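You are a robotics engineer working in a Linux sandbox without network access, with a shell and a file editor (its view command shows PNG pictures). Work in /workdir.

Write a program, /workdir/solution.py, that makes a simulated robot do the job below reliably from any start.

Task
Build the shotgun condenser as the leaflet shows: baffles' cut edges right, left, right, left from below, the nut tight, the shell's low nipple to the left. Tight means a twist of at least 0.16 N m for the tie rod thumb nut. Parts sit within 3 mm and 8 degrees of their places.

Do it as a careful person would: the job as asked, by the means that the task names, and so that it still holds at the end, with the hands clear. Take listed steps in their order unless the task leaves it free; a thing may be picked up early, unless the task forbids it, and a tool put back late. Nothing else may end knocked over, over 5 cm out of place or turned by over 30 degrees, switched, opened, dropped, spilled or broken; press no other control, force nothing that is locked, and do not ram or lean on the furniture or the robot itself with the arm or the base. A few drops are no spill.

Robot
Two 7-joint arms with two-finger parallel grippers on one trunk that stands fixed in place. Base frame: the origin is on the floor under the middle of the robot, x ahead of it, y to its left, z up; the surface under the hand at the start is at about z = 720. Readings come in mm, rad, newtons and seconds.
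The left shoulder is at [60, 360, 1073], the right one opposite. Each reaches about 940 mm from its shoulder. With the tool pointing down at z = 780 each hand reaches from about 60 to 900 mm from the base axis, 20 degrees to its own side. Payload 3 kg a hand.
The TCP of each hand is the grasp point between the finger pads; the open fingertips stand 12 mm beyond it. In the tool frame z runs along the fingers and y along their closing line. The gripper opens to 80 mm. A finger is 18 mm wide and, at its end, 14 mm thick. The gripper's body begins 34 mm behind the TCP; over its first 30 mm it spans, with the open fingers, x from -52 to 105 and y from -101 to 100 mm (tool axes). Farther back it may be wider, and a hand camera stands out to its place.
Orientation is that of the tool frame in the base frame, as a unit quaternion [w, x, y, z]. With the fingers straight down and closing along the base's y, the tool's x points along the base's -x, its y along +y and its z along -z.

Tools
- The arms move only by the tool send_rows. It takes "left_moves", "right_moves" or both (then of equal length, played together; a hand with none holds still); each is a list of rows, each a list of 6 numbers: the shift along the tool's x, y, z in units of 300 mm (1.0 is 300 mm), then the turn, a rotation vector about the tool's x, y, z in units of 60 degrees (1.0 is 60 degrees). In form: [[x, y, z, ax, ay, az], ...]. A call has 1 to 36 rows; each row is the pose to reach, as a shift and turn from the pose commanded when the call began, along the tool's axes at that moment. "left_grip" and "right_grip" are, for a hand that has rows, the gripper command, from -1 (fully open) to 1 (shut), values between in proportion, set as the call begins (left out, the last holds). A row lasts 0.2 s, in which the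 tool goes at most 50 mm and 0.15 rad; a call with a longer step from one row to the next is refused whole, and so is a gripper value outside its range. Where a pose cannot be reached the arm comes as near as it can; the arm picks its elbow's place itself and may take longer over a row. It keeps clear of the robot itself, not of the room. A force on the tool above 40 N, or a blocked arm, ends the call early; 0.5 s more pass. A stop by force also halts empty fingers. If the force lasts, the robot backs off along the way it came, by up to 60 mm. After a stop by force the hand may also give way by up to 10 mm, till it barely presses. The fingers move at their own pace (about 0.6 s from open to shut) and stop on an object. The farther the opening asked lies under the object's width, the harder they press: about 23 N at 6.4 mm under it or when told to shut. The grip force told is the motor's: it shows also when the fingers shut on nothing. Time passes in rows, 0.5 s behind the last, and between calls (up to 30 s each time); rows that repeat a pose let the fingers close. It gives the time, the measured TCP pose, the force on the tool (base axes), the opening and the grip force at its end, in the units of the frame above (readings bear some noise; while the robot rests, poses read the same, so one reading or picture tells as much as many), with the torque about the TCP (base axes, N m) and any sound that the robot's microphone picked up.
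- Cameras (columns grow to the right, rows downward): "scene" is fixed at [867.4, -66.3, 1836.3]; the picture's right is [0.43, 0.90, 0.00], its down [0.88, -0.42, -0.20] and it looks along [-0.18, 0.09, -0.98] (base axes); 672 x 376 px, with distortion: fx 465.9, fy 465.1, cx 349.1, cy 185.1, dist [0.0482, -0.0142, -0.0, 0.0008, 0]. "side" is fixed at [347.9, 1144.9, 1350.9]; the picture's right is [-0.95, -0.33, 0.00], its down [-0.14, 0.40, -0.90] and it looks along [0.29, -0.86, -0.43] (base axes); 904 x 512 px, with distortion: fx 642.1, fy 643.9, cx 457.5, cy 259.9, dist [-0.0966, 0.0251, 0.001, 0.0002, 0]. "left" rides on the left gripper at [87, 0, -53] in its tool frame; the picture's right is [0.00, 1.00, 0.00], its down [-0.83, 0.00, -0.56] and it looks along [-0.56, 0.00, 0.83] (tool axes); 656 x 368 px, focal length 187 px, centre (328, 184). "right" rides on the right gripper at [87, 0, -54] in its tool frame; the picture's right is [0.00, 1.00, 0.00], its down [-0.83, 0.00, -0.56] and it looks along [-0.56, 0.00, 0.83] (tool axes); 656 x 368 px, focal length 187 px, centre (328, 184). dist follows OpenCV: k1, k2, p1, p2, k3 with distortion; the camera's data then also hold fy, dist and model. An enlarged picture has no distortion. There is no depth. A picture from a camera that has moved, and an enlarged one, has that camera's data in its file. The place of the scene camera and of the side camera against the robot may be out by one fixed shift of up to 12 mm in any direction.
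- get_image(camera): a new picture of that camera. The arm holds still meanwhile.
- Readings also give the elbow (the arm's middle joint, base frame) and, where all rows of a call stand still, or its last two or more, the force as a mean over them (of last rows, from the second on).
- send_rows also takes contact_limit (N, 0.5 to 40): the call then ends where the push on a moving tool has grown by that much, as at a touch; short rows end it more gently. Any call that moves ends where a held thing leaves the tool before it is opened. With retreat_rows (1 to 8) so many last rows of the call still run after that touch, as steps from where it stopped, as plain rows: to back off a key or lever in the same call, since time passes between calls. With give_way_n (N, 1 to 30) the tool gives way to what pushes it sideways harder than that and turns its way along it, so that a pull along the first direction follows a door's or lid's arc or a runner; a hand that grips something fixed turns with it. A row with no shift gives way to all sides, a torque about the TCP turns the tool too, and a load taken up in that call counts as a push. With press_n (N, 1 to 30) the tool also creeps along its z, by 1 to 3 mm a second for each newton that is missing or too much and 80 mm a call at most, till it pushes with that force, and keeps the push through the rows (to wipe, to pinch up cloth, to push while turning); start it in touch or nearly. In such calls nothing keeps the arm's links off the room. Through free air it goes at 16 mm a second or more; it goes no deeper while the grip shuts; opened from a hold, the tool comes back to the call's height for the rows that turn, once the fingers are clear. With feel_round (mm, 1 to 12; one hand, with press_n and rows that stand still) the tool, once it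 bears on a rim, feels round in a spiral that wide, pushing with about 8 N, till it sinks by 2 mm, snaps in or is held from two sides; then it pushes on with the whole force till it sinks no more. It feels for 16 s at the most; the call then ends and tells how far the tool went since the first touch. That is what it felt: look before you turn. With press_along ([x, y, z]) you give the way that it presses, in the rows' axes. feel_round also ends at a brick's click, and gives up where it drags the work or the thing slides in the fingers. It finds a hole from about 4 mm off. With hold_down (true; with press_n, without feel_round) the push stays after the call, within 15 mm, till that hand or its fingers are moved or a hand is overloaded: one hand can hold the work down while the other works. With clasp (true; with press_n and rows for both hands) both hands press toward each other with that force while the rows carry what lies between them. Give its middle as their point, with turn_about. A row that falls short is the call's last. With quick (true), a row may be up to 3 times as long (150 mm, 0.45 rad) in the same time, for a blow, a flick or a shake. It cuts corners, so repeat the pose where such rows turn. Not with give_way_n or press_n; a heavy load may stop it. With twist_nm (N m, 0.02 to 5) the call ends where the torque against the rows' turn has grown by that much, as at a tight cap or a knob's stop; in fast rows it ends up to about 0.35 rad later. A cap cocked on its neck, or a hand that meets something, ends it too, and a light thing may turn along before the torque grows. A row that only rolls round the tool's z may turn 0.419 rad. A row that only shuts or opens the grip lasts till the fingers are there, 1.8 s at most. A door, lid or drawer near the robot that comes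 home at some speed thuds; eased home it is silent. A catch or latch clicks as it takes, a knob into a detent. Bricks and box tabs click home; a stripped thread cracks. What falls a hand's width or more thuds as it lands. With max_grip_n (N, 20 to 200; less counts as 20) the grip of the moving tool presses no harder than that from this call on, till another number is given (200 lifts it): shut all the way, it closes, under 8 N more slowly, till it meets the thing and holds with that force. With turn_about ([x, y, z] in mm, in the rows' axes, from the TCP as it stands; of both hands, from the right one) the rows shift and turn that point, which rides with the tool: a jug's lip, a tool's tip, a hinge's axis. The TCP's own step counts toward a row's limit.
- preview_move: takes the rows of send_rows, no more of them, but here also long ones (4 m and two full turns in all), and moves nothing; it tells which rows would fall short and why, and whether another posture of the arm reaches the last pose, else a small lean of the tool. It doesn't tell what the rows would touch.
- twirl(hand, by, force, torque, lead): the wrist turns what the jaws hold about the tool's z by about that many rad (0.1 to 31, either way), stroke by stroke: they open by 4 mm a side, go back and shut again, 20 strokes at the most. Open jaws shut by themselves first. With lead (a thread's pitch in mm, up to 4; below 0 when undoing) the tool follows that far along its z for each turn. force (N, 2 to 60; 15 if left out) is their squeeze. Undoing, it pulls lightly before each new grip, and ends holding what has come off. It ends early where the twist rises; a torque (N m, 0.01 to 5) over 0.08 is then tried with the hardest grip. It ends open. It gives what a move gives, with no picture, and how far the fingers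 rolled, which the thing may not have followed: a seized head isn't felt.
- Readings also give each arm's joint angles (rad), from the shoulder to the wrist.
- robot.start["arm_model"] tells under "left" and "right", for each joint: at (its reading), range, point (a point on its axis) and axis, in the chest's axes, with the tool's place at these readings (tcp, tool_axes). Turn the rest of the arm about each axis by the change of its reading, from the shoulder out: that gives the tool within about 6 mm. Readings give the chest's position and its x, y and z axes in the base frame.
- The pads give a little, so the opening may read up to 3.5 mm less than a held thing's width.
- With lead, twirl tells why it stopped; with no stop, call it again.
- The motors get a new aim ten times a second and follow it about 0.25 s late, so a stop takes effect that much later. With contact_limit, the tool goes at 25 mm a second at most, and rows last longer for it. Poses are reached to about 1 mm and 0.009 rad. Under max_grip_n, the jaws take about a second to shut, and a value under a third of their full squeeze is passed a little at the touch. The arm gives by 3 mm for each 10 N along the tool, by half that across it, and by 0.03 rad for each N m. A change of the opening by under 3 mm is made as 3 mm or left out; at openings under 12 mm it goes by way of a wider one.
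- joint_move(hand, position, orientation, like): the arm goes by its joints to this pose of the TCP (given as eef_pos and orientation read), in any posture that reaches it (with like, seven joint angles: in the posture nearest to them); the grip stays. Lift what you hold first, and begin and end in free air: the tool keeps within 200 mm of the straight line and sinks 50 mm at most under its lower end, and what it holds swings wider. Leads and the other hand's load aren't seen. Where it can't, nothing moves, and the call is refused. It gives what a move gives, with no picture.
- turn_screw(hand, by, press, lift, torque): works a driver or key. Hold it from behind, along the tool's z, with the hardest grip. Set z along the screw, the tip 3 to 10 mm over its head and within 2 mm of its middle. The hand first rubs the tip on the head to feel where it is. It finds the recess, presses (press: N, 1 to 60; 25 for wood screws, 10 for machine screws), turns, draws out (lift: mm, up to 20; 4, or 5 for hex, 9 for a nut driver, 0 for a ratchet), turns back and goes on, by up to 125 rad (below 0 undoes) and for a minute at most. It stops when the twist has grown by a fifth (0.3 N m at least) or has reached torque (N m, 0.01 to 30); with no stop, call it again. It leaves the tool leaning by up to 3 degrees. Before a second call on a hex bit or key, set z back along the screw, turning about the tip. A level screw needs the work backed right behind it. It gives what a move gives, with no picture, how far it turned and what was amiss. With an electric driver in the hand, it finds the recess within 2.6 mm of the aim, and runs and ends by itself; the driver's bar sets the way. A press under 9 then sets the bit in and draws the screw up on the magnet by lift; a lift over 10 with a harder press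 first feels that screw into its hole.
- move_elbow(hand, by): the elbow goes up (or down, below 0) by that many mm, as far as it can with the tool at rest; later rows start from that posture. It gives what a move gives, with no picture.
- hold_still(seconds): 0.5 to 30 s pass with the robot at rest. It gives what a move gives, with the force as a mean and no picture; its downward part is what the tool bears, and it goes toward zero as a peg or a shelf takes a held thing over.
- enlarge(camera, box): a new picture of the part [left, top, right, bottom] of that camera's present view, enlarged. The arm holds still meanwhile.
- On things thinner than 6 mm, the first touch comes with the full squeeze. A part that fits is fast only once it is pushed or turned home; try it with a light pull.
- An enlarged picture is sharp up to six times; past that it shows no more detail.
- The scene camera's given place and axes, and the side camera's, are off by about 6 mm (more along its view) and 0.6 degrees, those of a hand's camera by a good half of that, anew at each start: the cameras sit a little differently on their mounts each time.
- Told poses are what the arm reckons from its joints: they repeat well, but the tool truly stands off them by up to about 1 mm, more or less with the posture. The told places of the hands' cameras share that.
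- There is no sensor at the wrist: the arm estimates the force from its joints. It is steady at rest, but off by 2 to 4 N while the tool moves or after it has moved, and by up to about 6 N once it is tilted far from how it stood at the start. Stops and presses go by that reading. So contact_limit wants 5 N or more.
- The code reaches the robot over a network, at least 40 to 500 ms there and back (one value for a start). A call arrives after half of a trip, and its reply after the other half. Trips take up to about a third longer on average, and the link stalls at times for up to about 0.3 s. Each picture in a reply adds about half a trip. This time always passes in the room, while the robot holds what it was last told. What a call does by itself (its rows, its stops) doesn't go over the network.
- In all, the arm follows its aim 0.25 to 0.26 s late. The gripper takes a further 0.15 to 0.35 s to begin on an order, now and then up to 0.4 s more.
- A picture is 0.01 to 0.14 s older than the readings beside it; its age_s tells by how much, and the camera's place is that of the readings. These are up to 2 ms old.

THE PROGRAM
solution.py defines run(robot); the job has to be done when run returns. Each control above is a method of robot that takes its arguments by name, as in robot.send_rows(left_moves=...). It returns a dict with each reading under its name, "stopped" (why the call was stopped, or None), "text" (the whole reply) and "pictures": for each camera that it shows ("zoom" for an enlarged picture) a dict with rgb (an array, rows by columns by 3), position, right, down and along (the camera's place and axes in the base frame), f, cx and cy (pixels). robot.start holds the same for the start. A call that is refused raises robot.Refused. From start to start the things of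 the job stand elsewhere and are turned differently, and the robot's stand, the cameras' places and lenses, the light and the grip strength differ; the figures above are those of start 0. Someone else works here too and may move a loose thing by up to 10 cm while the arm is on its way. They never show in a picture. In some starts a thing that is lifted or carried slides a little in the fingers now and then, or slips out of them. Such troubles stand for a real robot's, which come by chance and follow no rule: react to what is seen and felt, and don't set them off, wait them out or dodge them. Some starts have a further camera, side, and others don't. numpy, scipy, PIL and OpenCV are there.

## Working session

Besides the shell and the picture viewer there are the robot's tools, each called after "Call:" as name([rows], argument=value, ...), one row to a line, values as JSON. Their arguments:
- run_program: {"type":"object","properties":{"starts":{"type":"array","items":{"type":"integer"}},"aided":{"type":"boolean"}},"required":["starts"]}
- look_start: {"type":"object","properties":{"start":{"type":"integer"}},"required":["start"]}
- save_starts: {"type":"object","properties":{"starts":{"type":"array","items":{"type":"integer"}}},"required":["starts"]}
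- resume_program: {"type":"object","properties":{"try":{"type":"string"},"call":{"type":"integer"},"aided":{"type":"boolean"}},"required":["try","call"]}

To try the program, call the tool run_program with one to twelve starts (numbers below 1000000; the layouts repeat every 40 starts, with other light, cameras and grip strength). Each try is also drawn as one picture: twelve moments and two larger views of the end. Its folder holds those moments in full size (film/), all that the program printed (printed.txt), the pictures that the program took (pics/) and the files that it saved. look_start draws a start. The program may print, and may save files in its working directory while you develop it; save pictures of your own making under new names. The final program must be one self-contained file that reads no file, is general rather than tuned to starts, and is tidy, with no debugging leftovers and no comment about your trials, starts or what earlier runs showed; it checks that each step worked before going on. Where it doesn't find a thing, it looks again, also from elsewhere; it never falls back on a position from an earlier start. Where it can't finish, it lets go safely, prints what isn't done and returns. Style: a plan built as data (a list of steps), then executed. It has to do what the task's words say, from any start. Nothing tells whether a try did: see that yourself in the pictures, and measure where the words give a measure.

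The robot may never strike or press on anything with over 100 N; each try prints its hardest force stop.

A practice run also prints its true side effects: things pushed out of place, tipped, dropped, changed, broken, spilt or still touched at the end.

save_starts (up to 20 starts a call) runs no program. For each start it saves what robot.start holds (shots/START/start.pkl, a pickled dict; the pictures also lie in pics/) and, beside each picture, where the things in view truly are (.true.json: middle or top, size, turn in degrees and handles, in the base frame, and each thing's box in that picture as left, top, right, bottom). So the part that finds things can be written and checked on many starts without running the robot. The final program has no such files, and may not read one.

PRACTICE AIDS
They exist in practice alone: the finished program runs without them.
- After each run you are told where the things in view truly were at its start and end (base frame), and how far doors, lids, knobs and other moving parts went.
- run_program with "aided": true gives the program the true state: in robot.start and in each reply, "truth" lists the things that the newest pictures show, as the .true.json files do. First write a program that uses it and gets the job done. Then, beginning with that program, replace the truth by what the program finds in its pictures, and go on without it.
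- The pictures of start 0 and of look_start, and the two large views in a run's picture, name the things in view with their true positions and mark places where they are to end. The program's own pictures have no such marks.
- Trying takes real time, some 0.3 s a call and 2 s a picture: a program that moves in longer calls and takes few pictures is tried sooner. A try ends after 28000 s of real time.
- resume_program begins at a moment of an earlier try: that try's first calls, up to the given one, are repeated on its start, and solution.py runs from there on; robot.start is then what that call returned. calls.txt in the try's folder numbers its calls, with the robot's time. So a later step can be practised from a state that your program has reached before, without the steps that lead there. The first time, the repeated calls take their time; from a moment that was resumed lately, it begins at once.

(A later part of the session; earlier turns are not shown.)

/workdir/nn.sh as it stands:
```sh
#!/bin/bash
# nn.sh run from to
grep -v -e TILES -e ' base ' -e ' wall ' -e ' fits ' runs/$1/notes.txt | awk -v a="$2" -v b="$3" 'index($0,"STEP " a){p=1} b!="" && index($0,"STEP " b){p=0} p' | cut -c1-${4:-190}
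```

Call:
run_program(starts=[60,61,62,63,64,65,66,67,2,3,10,14])

```text
start 60: the program ran to its end; ended at 1094 s after 453 calls; force stops 0; side effects: none; picture: runs/022_start60/film.png
truly, at the start (base frame, mm): vapour tube middle [765.0, 365.0, 783.0], turned -90.0 degrees; vapour tube middle [765.0, 305.0, 783.0], turned -90.0 degrees; vapour tube middle [765.0, 245.0, 783.0], turned -90.0 degrees; vapour tube middle [765.0, 185.0, 783.0], turned -90.0 degrees; brass spacer middle [761.0, 403.0, 739.0], turned -30.0 degrees; cut baffle middle [685.0, 386.0, 745.0], turned -90.0 degrees; brass spacer middle [541.0, 342.0, 739.0], turned 35.0 degrees; cut baffle middle [685.0, 294.0, 745.0], turned 90.0 degrees; brass spacer middle [599.0, 402.0, 739.0], turned 71.0 degrees; cut baffle middle [685.0, 226.0, 745.0], turned -90.0 degrees; brass spacer middle [605.0, 219.0, 739.0], turned -90.0 degrees; cut baffle middle [685.0, 134.0, 745.0], turned 90.0 degrees; brass spacer middle [598.0, 102.0, 739.0], turned 79.0 degrees; brass tube sheet middle [625.0, -185.0, 747.0], turned -90.0 degrees; condenser shell middle [776.0, -268.0, 784.0], turned 78.0 degrees; inlet cone middle [664.0, -382.0, 766.0], turned -117.0 degrees
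truly, at the end (base frame, mm): vapour tube middle [696.0, 16.0, 820.0], turned 81.0 degrees; vapour tube middle [674.0, -6.0, 820.0], turned -60.0 degrees; vapour tube middle [675.0, 16.0, 820.0], turned -121.0 degrees; vapour tube middle [696.0, -6.0, 820.0], turned -135.0 degrees; brass spacer middle [685.0, 5.0, 857.0], turned -4.0 degrees; cut baffle middle [685.0, 11.0, 831.0], turned -90.0 degrees; brass spacer middle [685.0, 5.0, 805.0], turned 21.0 degrees; cut baffle middle [685.0, -1.0, 814.0], turned 89.0 degrees; brass spacer middle [686.0, 5.0, 840.0], turned 50.0 degrees; cut baffle middle [685.0, 11.0, 796.0], turned -91.0 degrees; brass spacer middle [685.0, 5.0, 787.0], turned -68.0 degrees; cut baffle middle [685.0, -1.0, 848.0], turned 87.0 degrees; brass spacer middle [686.0, 5.0, 822.0], turned 109.0 degrees; brass tube sheet middle [686.0, 5.0, 868.0], turned -94.0 degrees; condenser shell middle [685.0, 5.0, 820.0], turned -91.0 degrees; inlet cone middle [685.0, 5.0, 889.0], turned -86.0 degrees
tube 1: stopped in row 19 (left hand): the held thing left the tool; the commanded pose is now the measured one
Done.

start 61: the program ran to its end; ended at 953 s after 501 calls; force stops 0; side effects: none; picture: runs/022_start61/film.png
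truly, at the start (base frame, mm): vapour tube middle [815.0, 315.0, 783.0], turned -90.0 degrees; vapour tube middle [815.0, 255.0, 783.0], turned -90.0 degrees; vapour tube middle [815.0, 195.0, 783.0], turned -90.0 degrees; vapour tube middle [815.0, 135.0, 783.0], turned -90.0 degrees; brass spacer middle [753.0, 402.0, 727.0], turned -98.0 degrees; cut baffle middle [735.0, 336.0, 745.0], turned -90.0 degrees; brass spacer middle [617.0, 191.0, 739.0], turned -171.0 degrees; cut baffle middle [735.0, 245.0, 745.0], turned 90.0 degrees; brass spacer middle [645.0, 394.0, 727.0], turned -180.0 degrees; cut baffle middle [735.0, 176.0, 745.0], turned -90.0 degrees; brass spacer middle [678.0, 123.0, 739.0], turned -40.0 degrees; cut baffle middle [735.0, 85.0, 745.0], turned 90.0 degrees; brass spacer middle [652.0, 5.0, 739.0], turned -3.0 degrees; brass tube sheet middle [675.0, -235.0, 747.0], turned -90.0 degrees; condenser shell middle [861.0, -301.0, 784.0], turned -9.0 degrees; inlet cone middle [769.0, -414.0, 766.0], turned -173.0 degrees
truly, at the end (base frame, mm): vapour tube middle [724.0, -56.0, 819.0], turned -60.0 degrees; vapour tube middle [724.0, -34.0, 819.0], turned -118.0 degrees; vapour tube middle [746.0, -56.0, 819.0], turned -135.0 degrees; vapour tube middle [746.0, -34.0, 820.0], turned -179.0 degrees; brass spacer middle [735.0, -45.0, 840.0], turned -158.0 degrees; cut baffle middle [735.0, -39.0, 831.0], turned -91.0 degrees; brass spacer middle [735.0, -45.0, 787.0], turned -157.0 degrees; cut baffle middle [735.0, -51.0, 848.0], turned 89.0 degrees; brass spacer middle [735.0, -45.0, 857.0], turned 169.0 degrees; cut baffle middle [735.0, -39.0, 796.0], turned -90.0 degrees; brass spacer middle [735.0, -45.0, 805.0], turned -23.0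 degrees; cut baffle middle [735.0, -51.0, 814.0], turned 90.0 degrees; brass spacer middle [735.0, -45.0, 822.0], turned 11.0 degrees; brass tube sheet middle [735.0, -45.0, 868.0], turned -91.0 degrees; condenser shell middle [735.0, -45.0, 820.0], turned -91.0 degrees; inlet cone middle [735.0, -45.0, 889.0], turned -174.0 degrees
spacer 5: the part has not gone on
spacer 5: the part has not gone on
tube sheet: stopped in row 11 (right hand): the held thing left the tool; the commanded pose is now the measured one
thumb nut on the rod: the arm fell short
Done.

start 62: the program ran to its end; ended at 943 s after 414 calls; force stops 0; side effects: none; picture: runs/022_start62/film.png
truly, at the start (base frame, mm): vapour tube middle [715.0, 365.0, 783.0], turned -90.0 degrees; vapour tube middle [715.0, 305.0, 783.0], turned -90.0 degrees; vapour tube middle [715.0, 245.0, 783.0], turned -90.0 degrees; vapour tube middle [715.0, 185.0, 783.0], turned -90.0 degrees; brass spacer middle [527.0, 461.0, 727.0], turned -5.0 degrees; cut baffle middle [635.0, 386.0, 745.0], turned -90.0 degrees; brass spacer middle [602.0, 471.0, 727.0], turned -44.0 degrees; cut baffle middle [635.0, 295.0, 745.0], turned 90.0 degrees; brass spacer middle [715.0, 468.0, 727.0], turned -161.0 degrees; cut baffle middle [635.0, 226.0, 745.0], turned -90.0 degrees; brass spacer middle [555.0, 219.0, 739.0], turned -90.0 degrees; cut baffle middle [635.0, 135.0, 745.0], turned 90.0 degrees; brass spacer middle [533.0, 104.0, 739.0], turned 102.0 degrees; brass tube sheet middle [575.0, -185.0, 747.0], turned -90.0 degrees; condenser shell middle [700.0, -215.0, 784.0], turned -90.0 degrees; inlet cone middle [801.0, -229.0, 754.0], turned 87.0 degrees
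truly, at the end (base frame, mm): vapour tube middle [646.0, -6.0, 819.0], turned -150.0 degrees; vapour tube middle [624.0, -6.0, 819.0], turned -60.0 degrees; vapour tube middle [624.0, 16.0, 819.0], turned -120.0 degrees; vapour tube middle [646.0, 16.0, 819.0], turned 165.0 degrees; brass spacer middle [635.0, 5.0, 822.0], turned -23.0 degrees; cut baffle middle [635.0, 11.0, 831.0], turned -90.0 degrees; brass spacer middle [635.0, 5.0, 840.0], turned -68.0 degrees; cut baffle middle [635.0, -1.0, 849.0], turned 89.0 degrees; brass spacer middle [635.0, 5.0, 857.0], turned -177.0 degrees; cut baffle middle [635.0, 11.0, 796.0], turned -90.0 degrees; brass spacer middle [635.0, 5.0, 787.0], turned -70.0 degrees; cut baffle middle [635.0, -1.0, 814.0], turned 90.0 degrees; brass spacer middle [635.0, 5.0, 805.0], turned 125.0 degrees; brass tube sheet middle [635.0, 5.0, 868.0], turned -91.0 degrees; condenser shell middle [635.0, 5.0, 820.0], turned -93.0 degrees; inlet cone middle [635.0, 5.0, 889.0], turned 101.0 degrees
cone: the arm fell short
Done.

start 63: the program ran to its end; ended at 1138 s after 436 calls; force stops 0; side effects: none; picture: runs/022_start63/film.png
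truly, at the start (base frame, mm): vapour tube middle [865.0, 365.0, 783.0], turned -90.0 degrees; vapour tube middle [865.0, 305.0, 783.0], turned -90.0 degrees; vapour tube middle [865.0, 245.0, 783.0], turned -90.0 degrees; vapour tube middle [865.0, 185.0, 783.0], turned -90.0 degrees; brass spacer middle [684.0, 402.0, 739.0], turned -169.0 degrees; cut baffle middle [785.0, 386.0, 745.0], turned -90.0 degrees; brass spacer middle [677.0, 219.0, 739.0], turned 33.0 degrees; cut baffle middle [785.0, 295.0, 745.0], turned 90.0 degrees; brass spacer middle [641.0, 445.0, 727.0], turned 71.0 degrees; cut baffle middle [785.0, 226.0, 745.0], turned -90.0 degrees; brass spacer middle [689.0, 124.0, 739.0], turned -14.0 degrees; cut baffle middle [785.0, 135.0, 745.0], turned 90.0 degrees; brass spacer middle [683.0, 81.0, 739.0], turned -84.0 degrees; brass tube sheet middle [725.0, -185.0, 747.0], turned -90.0 degrees; condenser shell middle [801.0, -280.0, 784.0], turned 176.0 degrees; inlet cone middle [643.0, -290.0, 766.0], turned 4.0 degrees
truly, at the end (base frame, mm): vapour tube middle [796.0, 16.0, 820.0], turned -90.0 degrees; vapour tube middle [774.0, -6.0, 820.0], turned -60.0 degrees; vapour tube middle [774.0, 16.0, 820.0], turned -120.0 degrees; vapour tube middle [796.0, -6.0, 819.0], turned -119.0 degrees; brass spacer middle [785.0, 6.0, 805.0], turned -165.0 degrees; cut baffle middle [785.0, 11.0, 831.0], turned -90.0 degrees; brass spacer middle [785.0, 5.0, 787.0], turned 46.0 degrees; cut baffle middle [785.0, -1.0, 814.0], turned 89.0 degrees; brass spacer middle [785.0, 5.0, 857.0], turned -23.0 degrees; cut baffle middle [785.0, 11.0, 796.0], turned -89.0 degrees; brass spacer middle [785.0, 5.0, 822.0], turned 2.0 degrees; cut baffle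 middle [785.0, 0.0, 848.0], turned 88.0 degrees; brass spacer middle [785.0, 5.0, 840.0], turned -52.0 degrees; brass tube sheet middle [785.0, 6.0, 868.0], turned -3.0 degrees; condenser shell middle [785.0, 5.0, 820.0], turned -90.0 degrees; inlet cone middle [785.0, 6.0, 890.0], turned 31.0 degrees
thumb nut tight: the arm fell short
cone: the arm fell short
Done.

start 64: the program ran to its end; ended at 882 s after 427 calls; force stops 0; side effects: none; picture: runs/022_start64/film.png
truly, at the start (base frame, mm): vapour tube middle [765.0, 215.0, 783.0], turned -90.0 degrees; vapour tube middle [765.0, 155.0, 783.0], turned -90.0 degrees; vapour tube middle [765.0, 95.0, 783.0], turned -90.0 degrees; vapour tube middle [765.0, 35.0, 783.0], turned -90.0 degrees; brass spacer middle [678.0, 317.0, 727.0], turned -8.0 degrees; cut baffle middle [685.0, 236.0, 745.0], turned -90.0 degrees; brass spacer middle [555.0, 160.0, 739.0], turned -94.0 degrees; cut baffle middle [685.0, 145.0, 745.0], turned 90.0 degrees; brass spacer middle [554.0, 115.0, 739.0], turned 50.0 degrees; cut baffle middle [685.0, 76.0, 745.0], turned -90.0 degrees; brass spacer middle [604.0, -107.0, 739.0], turned 4.0 degrees; cut baffle middle [685.0, -15.0, 745.0], turned 90.0 degrees; brass spacer middle [581.0, -58.0, 739.0], turned 141.0 degrees; brass tube sheet middle [625.0, -335.0, 747.0], turned -90.0 degrees; condenser shell middle [766.0, -420.0, 784.0], turned -168.0 degrees; inlet cone middle [610.0, -423.0, 766.0], turned 158.0 degrees
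truly, at the end (base frame, mm): vapour tube middle [696.0, -156.0, 819.0], turned -134.0 degrees; vapour tube middle [696.0, -134.0, 819.0], turned -59.0 degrees; vapour tube middle [674.0, -134.0, 819.0], turned -119.0 degrees; vapour tube middle [674.0, -156.0, 819.0], turned -44.0 degrees; brass spacer middle [685.0, -144.0, 805.0], turned -5.0 degrees; cut baffle middle [685.0, -139.0, 831.0], turned -90.0 degrees; brass spacer middle [685.0, -145.0, 840.0], turned -73.0 degrees; cut baffle middle [685.0, -150.0, 849.0], turned 89.0 degrees; brass spacer middle [685.0, -145.0, 787.0], turned 82.0 degrees; cut baffle middle [685.0, -139.0, 796.0], turned -90.0 degrees; brass spacer middle [685.0, -145.0, 857.0], turned 35.0 degrees; cut baffle middle [685.0, -150.0, 814.0], turned 89.0 degrees; brass spacer middle [684.0, -145.0, 822.0], turned -173.0 degrees; brass tube sheet middle [685.0, -145.0, 868.0], turned -91.0 degrees; condenser shell middle [685.0, -145.0, 820.0], turned -89.0 degrees; inlet cone middle [685.0, -145.0, 889.0], turned 172.0 degrees
Done.

start 65: the program ran to its end; ended at 986 s after 462 calls; force stops 0; side effects: none; picture: runs/022_start65/film.png
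truly, at the start (base frame, mm): vapour tube middle [715.0, 215.0, 783.0], turned -90.0 degrees; vapour tube middle [715.0, 155.0, 783.0], turned -90.0 degrees; vapour tube middle [715.0, 95.0, 783.0], turned -90.0 degrees; vapour tube middle [715.0, 35.0, 783.0], turned -90.0 degrees; brass spacer middle [521.0, 190.0, 739.0], turned -68.0 degrees; cut baffle middle [635.0, 236.0, 745.0], turned -90.0 degrees; brass spacer middle [730.0, 285.0, 727.0], turned 147.0 degrees; cut baffle middle [635.0, 145.0, 745.0], turned 90.0 degrees; brass spacer middle [612.0, 186.0, 739.0], turned -115.0 degrees; cut baffle middle [635.0, 76.0, 745.0], turned -90.0 degrees; brass spacer middle [586.0, -2.0, 739.0], turned 171.0 degrees; cut baffle middle [635.0, -15.0, 745.0], turned 90.0 degrees; brass spacer middle [533.0, -62.0, 739.0], turned -91.0 degrees; brass tube sheet middle [575.0, -335.0, 747.0], turned -90.0 degrees; condenser shell middle [806.0, -397.0, 772.0], turned 23.0 degrees; inlet cone middle [496.0, -416.0, 766.0], turned 123.0 degrees
truly, at the end (base frame, mm): vapour tube middle [646.0, -156.0, 820.0], turned -120.0 degrees; vapour tube middle [646.0, -134.0, 820.0], turned 165.0 degrees; vapour tube middle [624.0, -134.0, 820.0], turned -121.0 degrees; vapour tube middle [624.0, -156.0, 819.0], turned -31.0 degrees; brass spacer middle [635.0, -144.0, 840.0], turned -57.0 degrees; cut baffle middle [635.0, -150.0, 848.0], turned 89.0 degrees; brass spacer middle [635.0, -145.0, 857.0], turned -114.0 degrees; cut baffle middle [635.0, -139.0, 796.0], turned -90.0 degrees; brass spacer middle [635.0, -145.0, 805.0], turned -150.0 degrees; cut baffle middle [635.0, -139.0, 831.0], turned -91.0 degrees; brass spacer middle [635.0, -145.0, 787.0], turned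 -158.0 degrees; cut baffle middle [635.0, -151.0, 814.0], turned 91.0 degrees; brass spacer middle [635.0, -145.0, 822.0], turned -53.0 degrees; brass tube sheet middle [635.0, -145.0, 868.0], turned -92.0 degrees; condenser shell middle [635.0, -145.0, 820.0], turned -90.0 degrees; inlet cone middle [635.0, -145.0, 889.0], turned 138.0 degrees
spacer 3: the spacer is no longer where it was
Done.

start 66: the program ran to its end; ended at 929 s after 414 calls; force stops 0; side effects: none; picture: runs/022_start66/film.png
truly, at the start (base frame, mm): vapour tube middle [815.0, 415.0, 783.0], turned -90.0 degrees; vapour tube middle [815.0, 355.0, 783.0], turned -90.0 degrees; vapour tube middle [815.0, 295.0, 783.0], turned -90.0 degrees; vapour tube middle [815.0, 235.0, 783.0], turned -90.0 degrees; brass spacer middle [609.0, 372.0, 739.0], turned 140.0 degrees; cut baffle middle [735.0, 436.0, 745.0], turned -90.0 degrees; brass spacer middle [784.0, 500.0, 727.0], turned -77.0 degrees; cut baffle middle [735.0, 345.0, 745.0], turned 90.0 degrees; brass spacer middle [693.0, 499.0, 727.0], turned 95.0 degrees; cut baffle middle [735.0, 276.0, 745.0], turned -90.0 degrees; brass spacer middle [677.0, 222.0, 739.0], turned 78.0 degrees; cut baffle middle [735.0, 185.0, 745.0], turned 90.0 degrees; brass spacer middle [641.0, 27.0, 739.0], turned -54.0 degrees; brass tube sheet middle [675.0, -135.0, 747.0], turned -90.0 degrees; condenser shell middle [800.0, -165.0, 784.0], turned -90.0 degrees; inlet cone middle [891.0, -316.0, 760.0], turned -48.0 degrees
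truly, at the end (base frame, mm): vapour tube middle [746.0, 44.0, 819.0], turned -150.0 degrees; vapour tube middle [746.0, 66.0, 820.0], turned 151.0 degrees; vapour tube middle [724.0, 44.0, 820.0], turned -60.0 degrees; vapour tube middle [724.0, 66.0, 820.0], turned -120.0 degrees; brass spacer middle [735.0, 55.0, 787.0], turned 142.0 degrees; cut baffle middle [735.0, 61.0, 831.0], turned -90.0 degrees; brass spacer middle [735.0, 55.0, 857.0], turned -140.0 degrees; cut baffle middle [735.0, 50.0, 814.0], turned 90.0 degrees; brass spacer middle [735.0, 55.0, 840.0], turned 20.0 degrees; cut baffle middle [735.0, 61.0, 796.0], turned -90.0 degrees; brass spacer middle [735.0, 55.0, 805.0], turned 93.0 degrees; cut baffle middle [735.0, 50.0, 848.0], turned 87.0 degrees; brass spacer middle [735.0, 55.0, 822.0], turned -55.0 degrees; brass tube sheet middle [735.0, 56.0, 868.0], turned -92.0 degrees; condenser shell middle [735.0, 55.0, 820.0], turned -89.0 degrees; inlet cone middle [735.0, 55.0, 889.0], turned -12.0 degrees
cone: the arm fell short
Done.

start 67: the program ran to its end; ended at 929 s after 434 calls; force stops 0; side effects: none; picture: runs/022_start67/film.png
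truly, at the start (base frame, mm): vapour tube middle [665.0, 265.0, 783.0], turned -90.0 degrees; vapour tube middle [665.0, 205.0, 783.0], turned -90.0 degrees; vapour tube middle [665.0, 145.0, 783.0], turned -90.0 degrees; vapour tube middle [665.0, 85.0, 783.0], turned -90.0 degrees; brass spacer middle [484.0, 336.0, 727.0], turned -119.0 degrees; cut baffle middle [585.0, 286.0, 745.0], turned -90.0 degrees; brass spacer middle [466.0, 140.0, 739.0], turned -42.0 degrees; cut baffle middle [585.0, 194.0, 745.0], turned 90.0 degrees; brass spacer middle [590.0, 345.0, 727.0], turned -87.0 degrees; cut baffle middle [585.0, 126.0, 745.0], turned -90.0 degrees; brass spacer middle [505.0, 119.0, 739.0], turned -90.0 degrees; cut baffle middle [585.0, 34.0, 745.0], turned 90.0 degrees; brass spacer middle [503.0, 85.0, 739.0], turned 25.0 degrees; brass tube sheet middle [525.0, -285.0, 747.0], turned -90.0 degrees; condenser shell middle [698.0, -354.0, 784.0], turned -150.0 degrees; inlet cone middle [701.0, -539.0, 760.0], turned -123.0 degrees
truly, at the end (base frame, mm): vapour tube middle [574.0, -84.0, 819.0], turned -121.0 degrees; vapour tube middle [596.0, -84.0, 820.0], turned 165.0 degrees; vapour tube middle [596.0, -106.0, 819.0], turned -119.0 degrees; vapour tube middle [574.0, -106.0, 819.0], turned -30.0 degrees; brass spacer middle [585.0, -95.0, 857.0], turned -25.0 degrees; cut baffle middle [585.0, -89.0, 831.0], turned -92.0 degrees; brass spacer middle [585.0, -95.0, 805.0], turned -23.0 degrees; cut baffle middle [585.0, -101.0, 848.0], turned 89.0 degrees; brass spacer middle [585.0, -95.0, 840.0], turned 1.0 degrees; cut baffle middle [585.0, -89.0, 796.0], turned -90.0 degrees; brass spacer middle [585.0, -95.0, 787.0], turned -45.0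 degrees; cut baffle middle [585.0, -101.0, 814.0], turned 89.0 degrees; brass spacer middle [585.0, -95.0, 822.0], turned 83.0 degrees; brass tube sheet middle [585.0, -95.0, 868.0], turned -91.0 degrees; condenser shell middle [585.0, -95.0, 820.0], turned -90.0 degrees; inlet cone middle [585.0, -95.0, 889.0], turned -27.0 degrees
cone: the cone is no longer where it was
Done.

start 2: the program crashed; ended at 1671 s after 591 calls; force stops 3, the hardest at 40 N; side effects: none; picture: runs/022_start2/film.png
truly, at the start (base frame, mm): vapour tube middle [665.0, 365.0, 783.0], turned -90.0 degrees; vapour tube middle [665.0, 305.0, 783.0], turned -90.0 degrees; vapour tube middle [665.0, 245.0, 783.0], turned -90.0 degrees; vapour tube middle [665.0, 185.0, 783.0], turned -90.0 degrees; brass spacer middle [481.0, 256.0, 739.0], turned 110.0 degrees; cut baffle middle [585.0, 386.0, 745.0], turned -90.0 degrees; brass spacer middle [683.0, 416.0, 739.0], turned -68.0 degrees; cut baffle middle [585.0, 294.0, 745.0], turned 90.0 degrees; brass spacer middle [472.0, 414.0, 739.0], turned -94.0 degrees; cut baffle middle [585.0, 226.0, 745.0], turned -90.0 degrees; brass spacer middle [494.0, 202.0, 739.0], turned 171.0 degrees; cut baffle middle [585.0, 134.0, 745.0], turned 90.0 degrees; brass spacer middle [575.0, 182.0, 739.0], turned -128.0 degrees; brass tube sheet middle [525.0, -185.0, 747.0], turned -90.0 degrees; condenser shell middle [650.0, -215.0, 784.0], turned -90.0 degrees; inlet cone middle [455.0, -264.0, 766.0], turned -40.0 degrees
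truly, at the end (base frame, mm): vapour tube middle [596.0, 16.0, 819.0], turned 108.0 degrees; vapour tube middle [574.0, 16.0, 819.0], turned 76.0 degrees; vapour tube middle [574.0, -6.0, 819.0], turned -45.0 degrees; vapour tube middle [596.0, -6.0, 819.0], turned -135.0 degrees; brass spacer middle [585.0, 5.0, 857.0], turned 156.0 degrees; cut baffle middle [585.0, -1.0, 814.0], turned 90.0 degrees; brass spacer middle [585.0, 5.0, 805.0], turned -68.0 degrees; cut baffle middle [585.0, 10.0, 831.0], turned -91.0 degrees; brass spacer middle [585.0, 5.0, 822.0], turned -113.0 degrees; cut baffle middle [585.0, -1.0, 849.0], turned 90.0 degrees; brass spacer middle [585.0, 5.0, 840.0], turned 158.0 degrees; cut baffle middle [585.0, 11.0, 796.0], turned -90.0 degrees; brass spacer middle [585.0, 5.0, 787.0], turned -74.0 degrees; brass tube sheet middle [585.0, 5.0, 868.0], turned -91.0 degrees; condenser shell middle [650.0, -215.0, 784.0], turned -90.0 degrees; inlet cone middle [455.0, -264.0, 766.0], turned -40.0 degrees
tube 1: injected drop
tube 4: injected drop
tube 4: stopped in row 2 (left hand): the force on the tool passed its limit at 40 N (the readings are from after the stop); the commanded pose is now the measured one
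tube 4: stopped in row 2 (left hand): the force on the tool passed its limit at 40 N (the readings are from after the stop); the commanded pose is now the measured one
tube 4: stopped in row 2 (left hand): the force on the tool passed its limit at 40 N (the readings are from after the stop); the commanded pose is now the measured one
baffle 2, cut edge left: injected drop
spacer 5: injected drop
Traceback (most recent call last):
  File "solution.py", line 2119, in run
    if not job.perform(job.to_do[0]):
           ~~~~~~~~~~~^^^^^^^^^^^^^^
  File "solution.py", line 2104, in perform
    if getattr(self, step.action)(step):
       ~~~~~~~~~~~~~~~~~~~~~~~~~~^^^^^^
  File "solution.py", line 2083, in tighten
    score, pose = self.inspect(nut, max(step.seat.releases))
                  ~~~~~~~~~~~~^^^^^^^^^^^^^^^^^^^^^^^^^^^^^^
  File "solution.py", line 1878, in inspect
    sights = [self.seen_on_rod(part, highest)]
              ~~~~~~~~~~~~~~~~^^^^^^^^^^^^^^^
  File "solution.py", line 1862, in seen_on_rod
    view = self.look(points, part, tiles=3)
  File "solution.py", line 1420, in look
    return self.hand.look(points, with_parts(GROUND, self.others(without)).solids, tiles)
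           ~~~~~~~~~~~~~~^^^^^^^^^^^^^^^^^^^^^^^^^^^^^^^^^^^^^^^^^^^^^^^^^^^^^^^^^^^^^^^^
  File "solution.py", line 2206, in _guard
    if time.time() - T0 > KEYS.get("limit", 4500): note("WALL LIMIT"); raise SystemError("wall limit")
                                                                       ^^^^^^^^^^^^^^^^^^^^^^^^^^^^^^^
SystemError: wall limit

start 3: the program ran to its end; ended at 1662 s after 644 calls; force stops 1, the hardest at 40 N; side effects: none; picture: runs/022_start3/film.png
truly, at the start (base frame, mm): vapour tube middle [715.0, 265.0, 783.0], turned -90.0 degrees; vapour tube middle [715.0, 205.0, 783.0], turned -90.0 degrees; vapour tube middle [715.0, 145.0, 783.0], turned -90.0 degrees; vapour tube middle [715.0, 85.0, 783.0], turned -90.0 degrees; brass spacer middle [493.0, 120.0, 739.0], turned 149.0 degrees; cut baffle middle [635.0, 286.0, 745.0], turned -90.0 degrees; brass spacer middle [493.0, 304.0, 739.0], turned 154.0 degrees; cut baffle middle [635.0, 194.0, 745.0], turned 90.0 degrees; brass spacer middle [511.0, 160.0, 739.0], turned 29.0 degrees; cut baffle middle [635.0, 126.0, 745.0], turned -90.0 degrees; brass spacer middle [537.0, 13.0, 739.0], turned 29.0 degrees; cut baffle middle [635.0, 34.0, 745.0], turned 90.0 degrees; brass spacer middle [555.0, 67.0, 739.0], turned -90.0 degrees; brass tube sheet middle [575.0, -285.0, 747.0], turned -90.0 degrees; condenser shell middle [700.0, -315.0, 784.0], turned -90.0 degrees; inlet cone middle [794.0, -431.0, 754.0], turned -171.0 degrees
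truly, at the end (base frame, mm): vapour tube middle [624.0, -106.0, 819.0], turned -45.0 degrees; vapour tube middle [646.0, -84.0, 820.0], turned 129.0 degrees; vapour tube middle [646.0, -106.0, 819.0], turned -135.0 degrees; vapour tube middle [624.0, -84.0, 820.0], turned -108.0 degrees; brass spacer middle [636.0, -95.0, 787.0], turned 158.0 degrees; cut baffle middle [635.0, -101.0, 848.0], turned 88.0 degrees; brass spacer middle [635.0, -95.0, 840.0], turned 172.0 degrees; cut baffle middle [635.0, -90.0, 831.0], turned -91.0 degrees; brass spacer middle [635.0, -95.0, 822.0], turned 67.0 degrees; cut baffle middle [635.0, -89.0, 796.0], turned -90.0 degrees; brass spacer middle [635.0, -95.0, 805.0], turned 67.0 degrees; cut baffle middle [635.0, -100.0, 814.0], turned 90.0 degrees; brass spacer middle [635.0, -95.0, 857.0], turned -46.0 degrees; brass tube sheet middle [636.0, -95.0, 868.0], turned -92.0 degrees; condenser shell middle [635.0, -95.0, 820.0], turned -89.0 degrees; inlet cone middle [635.0, -95.0, 889.0], turned -141.0 degrees
tube 1: injected drop
tube 4: injected drop
spacer 1: injected drop
baffle 2, cut edge left: injected drop
baffle 3, cut edge right: injected drop
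spacer 4: injected drop
baffle 4, cut edge left: injected drop
spacer 5: injected drop
thumb nut on the rod: injected drop
shell, low nipple left: injected drop
shell, low nipple left: stopped in row 18 (right hand): the force on the tool passed its limit at 40 N (the readings are from after the stop); the commanded pose is now the measured one
Done.

start 10: the program crashed; ended at 1626 s after 645 calls; force stops 0; side effects: cond shell is still touched; picture: runs/022_start10/film.png
truly, at the start (base frame, mm): vapour tube middle [665.0, 265.0, 783.0], turned -90.0 degrees; vapour tube middle [665.0, 205.0, 783.0], turned -90.0 degrees; vapour tube middle [665.0, 145.0, 783.0], turned -90.0 degrees; vapour tube middle [665.0, 85.0, 783.0], turned -90.0 degrees; brass spacer middle [494.0, 315.0, 739.0], turned 97.0 degrees; cut baffle middle [585.0, 286.0, 745.0], turned -90.0 degrees; brass spacer middle [451.0, 359.0, 727.0], turned -153.0 degrees; cut baffle middle [585.0, 195.0, 745.0], turned 90.0 degrees; brass spacer middle [548.0, 243.0, 739.0], turned -74.0 degrees; cut baffle middle [585.0, 126.0, 745.0], turned -90.0 degrees; brass spacer middle [497.0, -31.0, 739.0], turned 131.0 degrees; cut baffle middle [585.0, 35.0, 745.0], turned 90.0 degrees; brass spacer middle [487.0, -120.0, 739.0], turned 155.0 degrees; brass tube sheet middle [525.0, -285.0, 747.0], turned -90.0 degrees; condenser shell middle [816.0, -397.0, 747.0], turned -95.0 degrees; inlet cone middle [639.0, -497.0, 766.0], turned -107.0 degrees
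truly, at the end (base frame, mm): vapour tube middle [574.0, -105.0, 819.0], turned -45.0 degrees; vapour tube middle [596.0, -84.0, 820.0], turned 149.0 degrees; vapour tube middle [596.0, -106.0, 820.0], turned -120.0 degrees; vapour tube middle [574.0, -83.0, 820.0], turned -87.0 degrees; brass spacer middle [585.0, -94.0, 822.0], turned 126.0 degrees; cut baffle middle [585.0, -89.0, 831.0], turned -91.0 degrees; brass spacer middle [585.0, -94.0, 805.0], turned -162.0 degrees; cut baffle middle [585.0, -100.0, 814.0], turned 89.0 degrees; brass spacer middle [585.0, -95.0, 787.0], turned -67.0 degrees; cut baffle middle [585.0, -89.0, 796.0], turned -90.0 degrees; brass spacer middle [585.0, -95.0, 857.0], turned -169.0 degrees; cut baffle middle [585.0, -100.0, 848.0], turned 88.0 degrees; brass spacer middle [585.0, -94.0, 840.0], turned 156.0 degrees; brass tube sheet middle [585.0, -95.0, 868.0], turned -93.0 degrees; condenser shell middle [464.0, -209.0, 811.0], turned -57.0 degrees; inlet cone middle [639.0, -497.0, 766.0], turned -107.0 degrees
tube 1: injected drop
tube 3: injected drop
tube 4: injected drop
baffle 2, cut edge left: injected drop
spacer 3: injected drop
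spacer 4: injected drop
spacer 4: the spacer is not on its seat
spacer 5: the spacer is no longer where it was
thumb nut on the rod: injected drop
shell, low nipple left: the arm fell short
shell, low nipple left: the arm fell short
Traceback (most recent call last):
  File "solution.py", line 2119, in run
    if not job.perform(job.to_do[0]):
           ~~~~~~~~~~~^^^^^^^^^^^^^^
  File "solution.py", line 2104, in perform
    if getattr(self, step.action)(step):
       ~~~~~~~~~~~~~~~~~~~~~~~~~~^^^^^^
  File "solution.py", line 2039, in fit
    self.lower()
    ~~~~~~~~~~^^
  File "solution.py", line 1825, in lower
    hand, carry, release = self.hand, self.carry, self.align()
                                                  ~~~~~~~~~~^^
  File "solution.py", line 1801, in align
    base = self.observe()
  File "solution.py", line 1753, in observe
    view = self.look(np.concatenate([points, COLLAR]) if target.final else points, tiles=3)
  File "solution.py", line 1420, in look
    return self.hand.look(points, with_parts(GROUND, self.others(without)).solids, tiles)
           ~~~~~~~~~~~~~~^^^^^^^^^^^^^^^^^^^^^^^^^^^^^^^^^^^^^^^^^^^^^^^^^^^^^^^^^^^^^^^^
  File "solution.py", line 2206, in _guard
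    if time.time() - T0 > KEYS.get("limit", 4500): note("WALL LIMIT"); raise SystemError("wall limit")
                                                                       ^^^^^^^^^^^^^^^^^^^^^^^^^^^^^^^
SystemError: wall limit

start 14: the program ran to its end; ended at 1440 s after 655 calls; force stops 0; side effects: none; picture: runs/022_start14/film.png
truly, at the start (base frame, mm): vapour tube middle [815.0, 415.0, 783.0], turned -90.0 degrees; vapour tube middle [815.0, 355.0, 783.0], turned -90.0 degrees; vapour tube middle [815.0, 295.0, 783.0], turned -90.0 degrees; vapour tube middle [815.0, 235.0, 783.0], turned -90.0 degrees; brass spacer middle [759.0, 491.0, 727.0], turned -15.0 degrees; cut baffle middle [735.0, 436.0, 745.0], turned -90.0 degrees; brass spacer middle [595.0, 382.0, 739.0], turned -57.0 degrees; cut baffle middle [735.0, 344.0, 745.0], turned 90.0 degrees; brass spacer middle [844.0, 489.0, 727.0], turned -97.0 degrees; cut baffle middle [735.0, 276.0, 745.0], turned -90.0 degrees; brass spacer middle [661.0, 236.0, 739.0], turned 171.0 degrees; cut baffle middle [735.0, 184.0, 745.0], turned 90.0 degrees; brass spacer middle [651.0, 125.0, 739.0], turned -16.0 degrees; brass tube sheet middle [675.0, -135.0, 747.0], turned -90.0 degrees; condenser shell middle [764.0, -202.0, 784.0], turned -115.0 degrees; inlet cone middle [674.0, -332.0, 766.0], turned -149.0 degrees
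truly, at the end (base frame, mm): vapour tube middle [746.0, 44.0, 819.0], turned -152.0 degrees; vapour tube middle [746.0, 66.0, 820.0], turned 150.0 degrees; vapour tube middle [724.0, 66.0, 820.0], turned -127.0 degrees; vapour tube middle [724.0, 44.0, 820.0], turned -45.0 degrees; brass spacer middle [735.0, 55.0, 840.0], turned -124.0 degrees; cut baffle middle [735.0, 61.0, 831.0], turned -91.0 degrees; brass spacer middle [735.0, 55.0, 822.0], turned -68.0 degrees; cut baffle middle [735.0, 49.0, 814.0], turned 89.0 degrees; brass spacer middle [735.0, 55.0, 857.0], turned 156.0 degrees; cut baffle middle [735.0, 61.0, 796.0], turned -91.0 degrees; brass spacer middle [735.0, 55.0, 805.0], turned 167.0 degrees; cut baffle middle [735.0, 50.0, 848.0], turned 87.0 degrees; brass spacer middle [735.0, 55.0, 787.0], turned 6.0 degrees; brass tube sheet middle [735.0, 55.0, 868.0], turned -3.0 degrees; condenser shell middle [735.0, 55.0, 820.0], turned -89.0 degrees; inlet cone middle [735.0, 55.0, 889.0], turned -115.0 degrees
tube 2: injected drop
tube 3: injected drop
tube 3: the tube is not on its seat
spacer 1: the fingers have missed the spacer
baffle 2, cut edge left: injected drop
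spacer 3: injected drop
baffle 3, cut edge right: injected drop
spacer 5: injected drop
tube sheet: injected drop
tube sheet: the tube sheet is not on its seat
cone: injected drop
Done.
```

```bash
cd /workdir; ./nn.sh 022_start2 "tube 4" "spacer 1" 210 | grep -v "confirm tube -*0\.[0-4]" | tail -42; echo; ./nn.sh 022_start3 "shell" "cone" 230 | grep -v "confirm shell -*0\.[0-4]"
```

```text
 625.1 c249 p145 confirm baffle 0.81 [17.4 258.2 8.2 -2.9 -24.8 -134.3] -> [17.5 258.1 8.3 -2.9 -24.8 -134.5]
 630.6 c250 p145 TOLD send_rows ["stopped in row 10 (left hand): the force on the tool changed by as much as was asked; the commanded pose now lies on the row's line, as far along as t"]
 630.6 c250 p145 STOP send_rows stopped in row 10 (left hand): the force on the tool changed by as muc
 630.6 c250 p145 floor -0.79 [-1.9, -0.4, -0.5]
 632.8 c251 p145 gap 48.6 40.5
 632.8 c251 p145 convey [57, 57, 55, 49, 49, 48]
 636.0 c254 p146 miss [-1.05 0.23 18.73] [-1.56 -0.23 2.35]
 639.7 c255 p146 STOP send_rows stopped in row 2 (left hand): the force on the tool passed its limit a
 639.7 c255 p146 MISHAP stopped in row 2 (left hand): the force on the tool passed its limit at 40 N (the readings are from after the stop); the commanded pose is now the measured one
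 639.7 c255 p146 AT [-124.00 230.00 18.00] low 12
 644.8 c258 p146 convey [41, 41, 41, 41, 41, 41, 41]
 648.1 c261 p147 miss [0.04 0.05 18.30] [-0.20 -0.07 -0.01]
 651.8 c262 p147 STOP send_rows stopped in row 2 (left hand): the force on the tool passed its limit a
 651.8 c262 p147 MISHAP stopped in row 2 (left hand): the force on the tool passed its limit at 40 N (the readings are from after the stop); the commanded pose is now the measured one
 651.8 c262 p147 AT [-125.00 230.00 17.00] low 12
 656.8 c265 p147 convey [41, 41, 41, 41, 41, 41, 41]
 660.1 c268 p148 miss [-0.26 -0.21 17.83] [-0.17 -0.06 0.01]
 663.5 c269 p148 STOP send_rows stopped in row 2 (left hand): the force on the tool passed its limit a
 663.5 c269 p148 MISHAP stopped in row 2 (left hand): the force on the tool passed its limit at 40 N (the readings are from after the stop); the commanded pose is now the measured one
 663.5 c269 p148 AT [-125.00 230.00 18.00] low 13
 676.0 c274 p148 STOP send_rows stopped in row 11 (left hand): the force on the tool changed by as muc
 683.0 c278 p149 confirm baffle 0.96 [-124.6 119.2 2.7 4.9 -9.2 -119.9] -> [-124.5 120.0 0.3 -0.2 -0.3 -120.1]
 683.0 c278 p149 choose 36.5 left [-27.4 234.3 6.2 -11.6 89.5 11.6] pick [15.00 0.00 -0.00] hold [-9.50 -0.00 51.50] -90 open 24.7 drop [-0.00 -0.00 0.00] [-73.50 0.00 6.20] lying 90
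 717.3 c280 p150 confirm tube 0.86 [-27.4 234.3 6.2 -11.6 89.5 11.6] -> [-22.3 236.4 6.2 -11.7 89.4 11.7]
 717.3 c280 p150 choose 36.71 left [-22.3 236.4 6.2 -11.7 89.4 11.7] pick [15.00 0.00 -0.00] hold [-9.50 -0.00 51.50] -90 open 24.7 drop [-0.00 -0.00 0.00] [-73.50 0.00 6.20] lying 90
 752.4 c282 p150 gap 11.3 41.1
 752.4 c282 p150 convey [57, 57, 57, 57, 57, 57, 124, 142, 142, 142, 129, 68, 56, 53]
 758.7 c286 p151 miss [1.43 -0.42 29.25] [-0.09 -0.17 0.18]
 762.8 c290 p152 miss [-0.23 -0.08 0.38] [0.31 0.17 0.16]
 767.4 c291 p152 lowered 0.11 [-3.6, -1.7, 8.2]
 767.4 c293 p153 still held 0.9
 772.6 c295 p153 SHORT [-125.2 -0.4 40.1 0.5 179.7 -0.3] [-125.4 1.6 37.0 0.4 179.7 -0.2] 0 [0.108, 0.635, 0.546, 2.201, -0.73, 0.485, 1.223]
 772.6 c295 p153 choose 117.54 left [-73.5 0.0 6.2 -127.3 -0.0 127.3] pick [180.00 -45.00 -0.00] hold [-8.40 -0.00 105.40] 45 open 24.7 drop [-60.00 45.00 -0.00] [-11.00 11.00 42.00] seat 0
 791.5 c298 p154 confirm tube 0.64 [-73.5 0.0 6.2 -127.3 -0.0 127.3] -> [-177.1 0.7 6.2 0.4 90.0 -0.4]
 791.5 c298 p154 choose 117.56 left [-177.1 0.7 6.2 0.4 90.0 -0.4] pick [180.00 -45.00 0.00] hold [-8.40 0.00 105.40] 45 open 24.7 drop [-60.00 45.00 0.00] [-11.00 11.00 42.00] seat 0
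 811.2 c300 p154 gap 11.5 41.1
 811.2 c300 p154 convey [128, 128, 131, 131, 131, 131, 131, 131, 131, 131, 139, 144, 145, 145, 145, 146, 162, 170, 180, 256, 271, 271, 271]
 819.5 c304 p155 miss [-1.13 -0.48 109.73] [-0.06 0.68 -0.02]
 824.5 c308 p156 miss [0.16 0.40 0.14] [-0.09 -0.09 -0.12]
 830.0 c309 p156 lowered 0.0 [-2.4, -1.8, -0.6]
 830.0 c311 p157 still held 0.62
 834.9 c316 p158 seat 0.84[-0.4 0.0 0.2 0.0 0.1 0.0] 0.84[-0.4 0.0 0.2 0.0 0.1 0.0]

1436.1 c557 p215 STEP shell, low nipple left
1436.1 c557 p215 choose 8.81 right [65.8 -220.3 -0.0 -0.0 -0.0 -0.2] pick [-0.00 0.00 -0.00] hold [0.00 0.00 99.00] 0 open 66.4 drop [-0.00 -0.00 0.00] [0.00 0.00 36.00] seat 0
1442.7 c559 p216 confirm shell 0.76 [65.8 -220.3 -0.0 -0.0 -0.0 -0.2] -> [66.4 -219.8 -1.9 -0.1 -0.1 -0.0]
1442.7 c559 p216 choose 8.88 right [66.4 -219.8 -1.9 -0.1 -0.1 -0.0] pick [-0.00 0.00 -0.00] hold [0.00 0.00 99.00] 0 open 66.4 drop [-0.00 -0.00 0.00] [0.00 0.00 36.00] seat 0
1454.6 c561 p216 gap 54.4 27.4
1454.6 c561 p216 convey [126, 126, 126, 137, 144, 235, 267, 267, 267, 267]
1459.8 c563 p216 TOLD send_rows ['heard: thud']
1459.8 c563 p216 INJECT row 13 of 17
1459.8 c563 p216 MISHAP injected drop
1459.8 c563 p216 AT [20.00 -50.00 220.00] low 168
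1465.5 c569 p218 leads shell [0] [(0.48, [-11, -16, 74]), (0.47, [-11, -16, 74]), (0.43, [-21, -15, 74]), (0.39, [-16, -3, 74]), (0.39, [-16, -3, 74])]
1465.5 c572 p221 leads shell [90] [(0.68, [147, -127, 22])]
1465.5 c573 p222 confirm shell 0.78 [110.6 -91.7 30.7 38.9 94.3 -32.4] -> [110.2 -91.0 32.6 -0.8 108.4 -64.2]
1496.1 c575 p223 confirm shell 0.59 [110.2 -91.0 32.6 -0.8 108.4 -64.2] -> [109.2 -90.4 32.7 -0.9 108.6 -64.0]
1496.1 c575 p223 choose 113.66 right [109.2 -90.4 32.7 -0.9 108.6 -64.0] pick [-47.00 -31.00 15.00] hold [-1.90 -3.30 96.40] 70 open 66.4 drop [60.00 70.00 -0.00] [30.00 -140.00 0.00] upright 0
1507.5 c576 p223 STOP send_rows stopped in row 18 (right hand): the force on the tool passed its limit
1507.5 c576 p223 MISHAP stopped in row 18 (right hand): the force on the tool passed its limit at 40 N (the readings are from after the stop); the commanded pose is now the measured one
1511.2 c578 p223 choose 113.66 right [109.2 -90.4 32.7 -0.9 108.6 -64.0] pick [-47.00 -31.00 15.00] hold [-1.90 -3.30 96.40] 70 open 66.4 drop [60.00 70.00 -0.00] [30.00 -140.00 0.00] upright 0
1514.5 c580 p224 confirm shell 0.72 [109.2 -90.4 32.7 -0.9 108.6 -64.0] -> [120.3 -79.7 27.8 5.7 105.4 -64.5]
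1514.5 c580 p224 choose 113.72 right [120.3 -79.7 27.8 5.7 105.4 -64.5] pick [-49.00 -28.00 15.00] hold [-2.10 -3.10 96.40] 70 open 66.4 drop [60.00 70.00 0.00] [30.00 -140.00 0.00] upright 0
1528.0 c582 p224 gap 54.7 27.8
1528.0 c582 p224 convey [113, 118, 122, 123, 123, 123, 123, 123, 123, 123, 123, 123, 123, 123, 123, 123, 123, 123, 123, 125, 125, 125, 123]
1536.6 c585 p225 replan [0.00 38.90 -0.13] [30.0 -140.0 0.0 0.0 0.0 -45.3] False
1536.6 c585 p225 convey [134, 134, 134, 134, 134, 134, 134, 134, 142, 149, 149]
1546.9 c589 p226 miss [-0.58 -2.19 40.19] [0.37 0.10 -0.17]
1551.6 c593 p227 miss [-0.07 0.14 0.24] [-0.05 0.06 -0.19]
1556.5 c594 p227 lowered -0.37 [-2.3, 0.2, 4.1]
1556.5 c596 p228 still held 0.55
1561.7 c598 p228 choose 10.11 right [30.0 -140.0 0.0 0.0 0.0 -45.3] pick [-15.00 -0.00 0.00] hold [0.00 0.00 99.00] 0 open 66.4 drop [30.00 -0.00 0.00] [0.00 0.00 36.00] seat 0
1571.1 c600 p229 confirm shell 0.77 [30.0 -140.0 0.0 0.0 0.0 -45.3] -> [33.3 -141.3 -3.1 -0.0 -0.3 -43.4]
1571.1 c600 p229 choose 10.13 right [33.3 -141.3 -3.1 -0.0 -0.3 -43.4] pick [-13.00 0.00 -0.00] hold [0.00 0.00 99.00] 0 open 66.4 drop [30.00 -0.00 0.00] [0.00 0.00 36.00] seat 0
1582.3 c602 p229 gap 54.0 27.0
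1582.3 c602 p229 convey [142, 147, 166, 257, 267, 267, 267, 267]
1586.6 c606 p230 replan [32.08 0.39 -0.02] [0.0 0.0 36.0 0.0 0.0 0.0] True
1586.6 c606 p230 convey [265, 265, 264, 264, 264, 264]
1592.2 c610 p231 miss [-1.78 -0.22 18.08] [0.07 0.20 -0.43]
1597.1 c614 p232 miss [0.36 0.03 0.13] [0.16 0.25 0.11]
1613.9 c616 p232 lowered -0.28 [-2.7, -0.3, -1.9]
1613.9 c618 p233 still held 0.73
1618.7 c623 p234 seat 0.72[-0.2 -0.2 -0.6 -0.1 0.5 0.7] 0.72[-0.2 -0.2 -0.6 -0.1 0.5 0.7]
```

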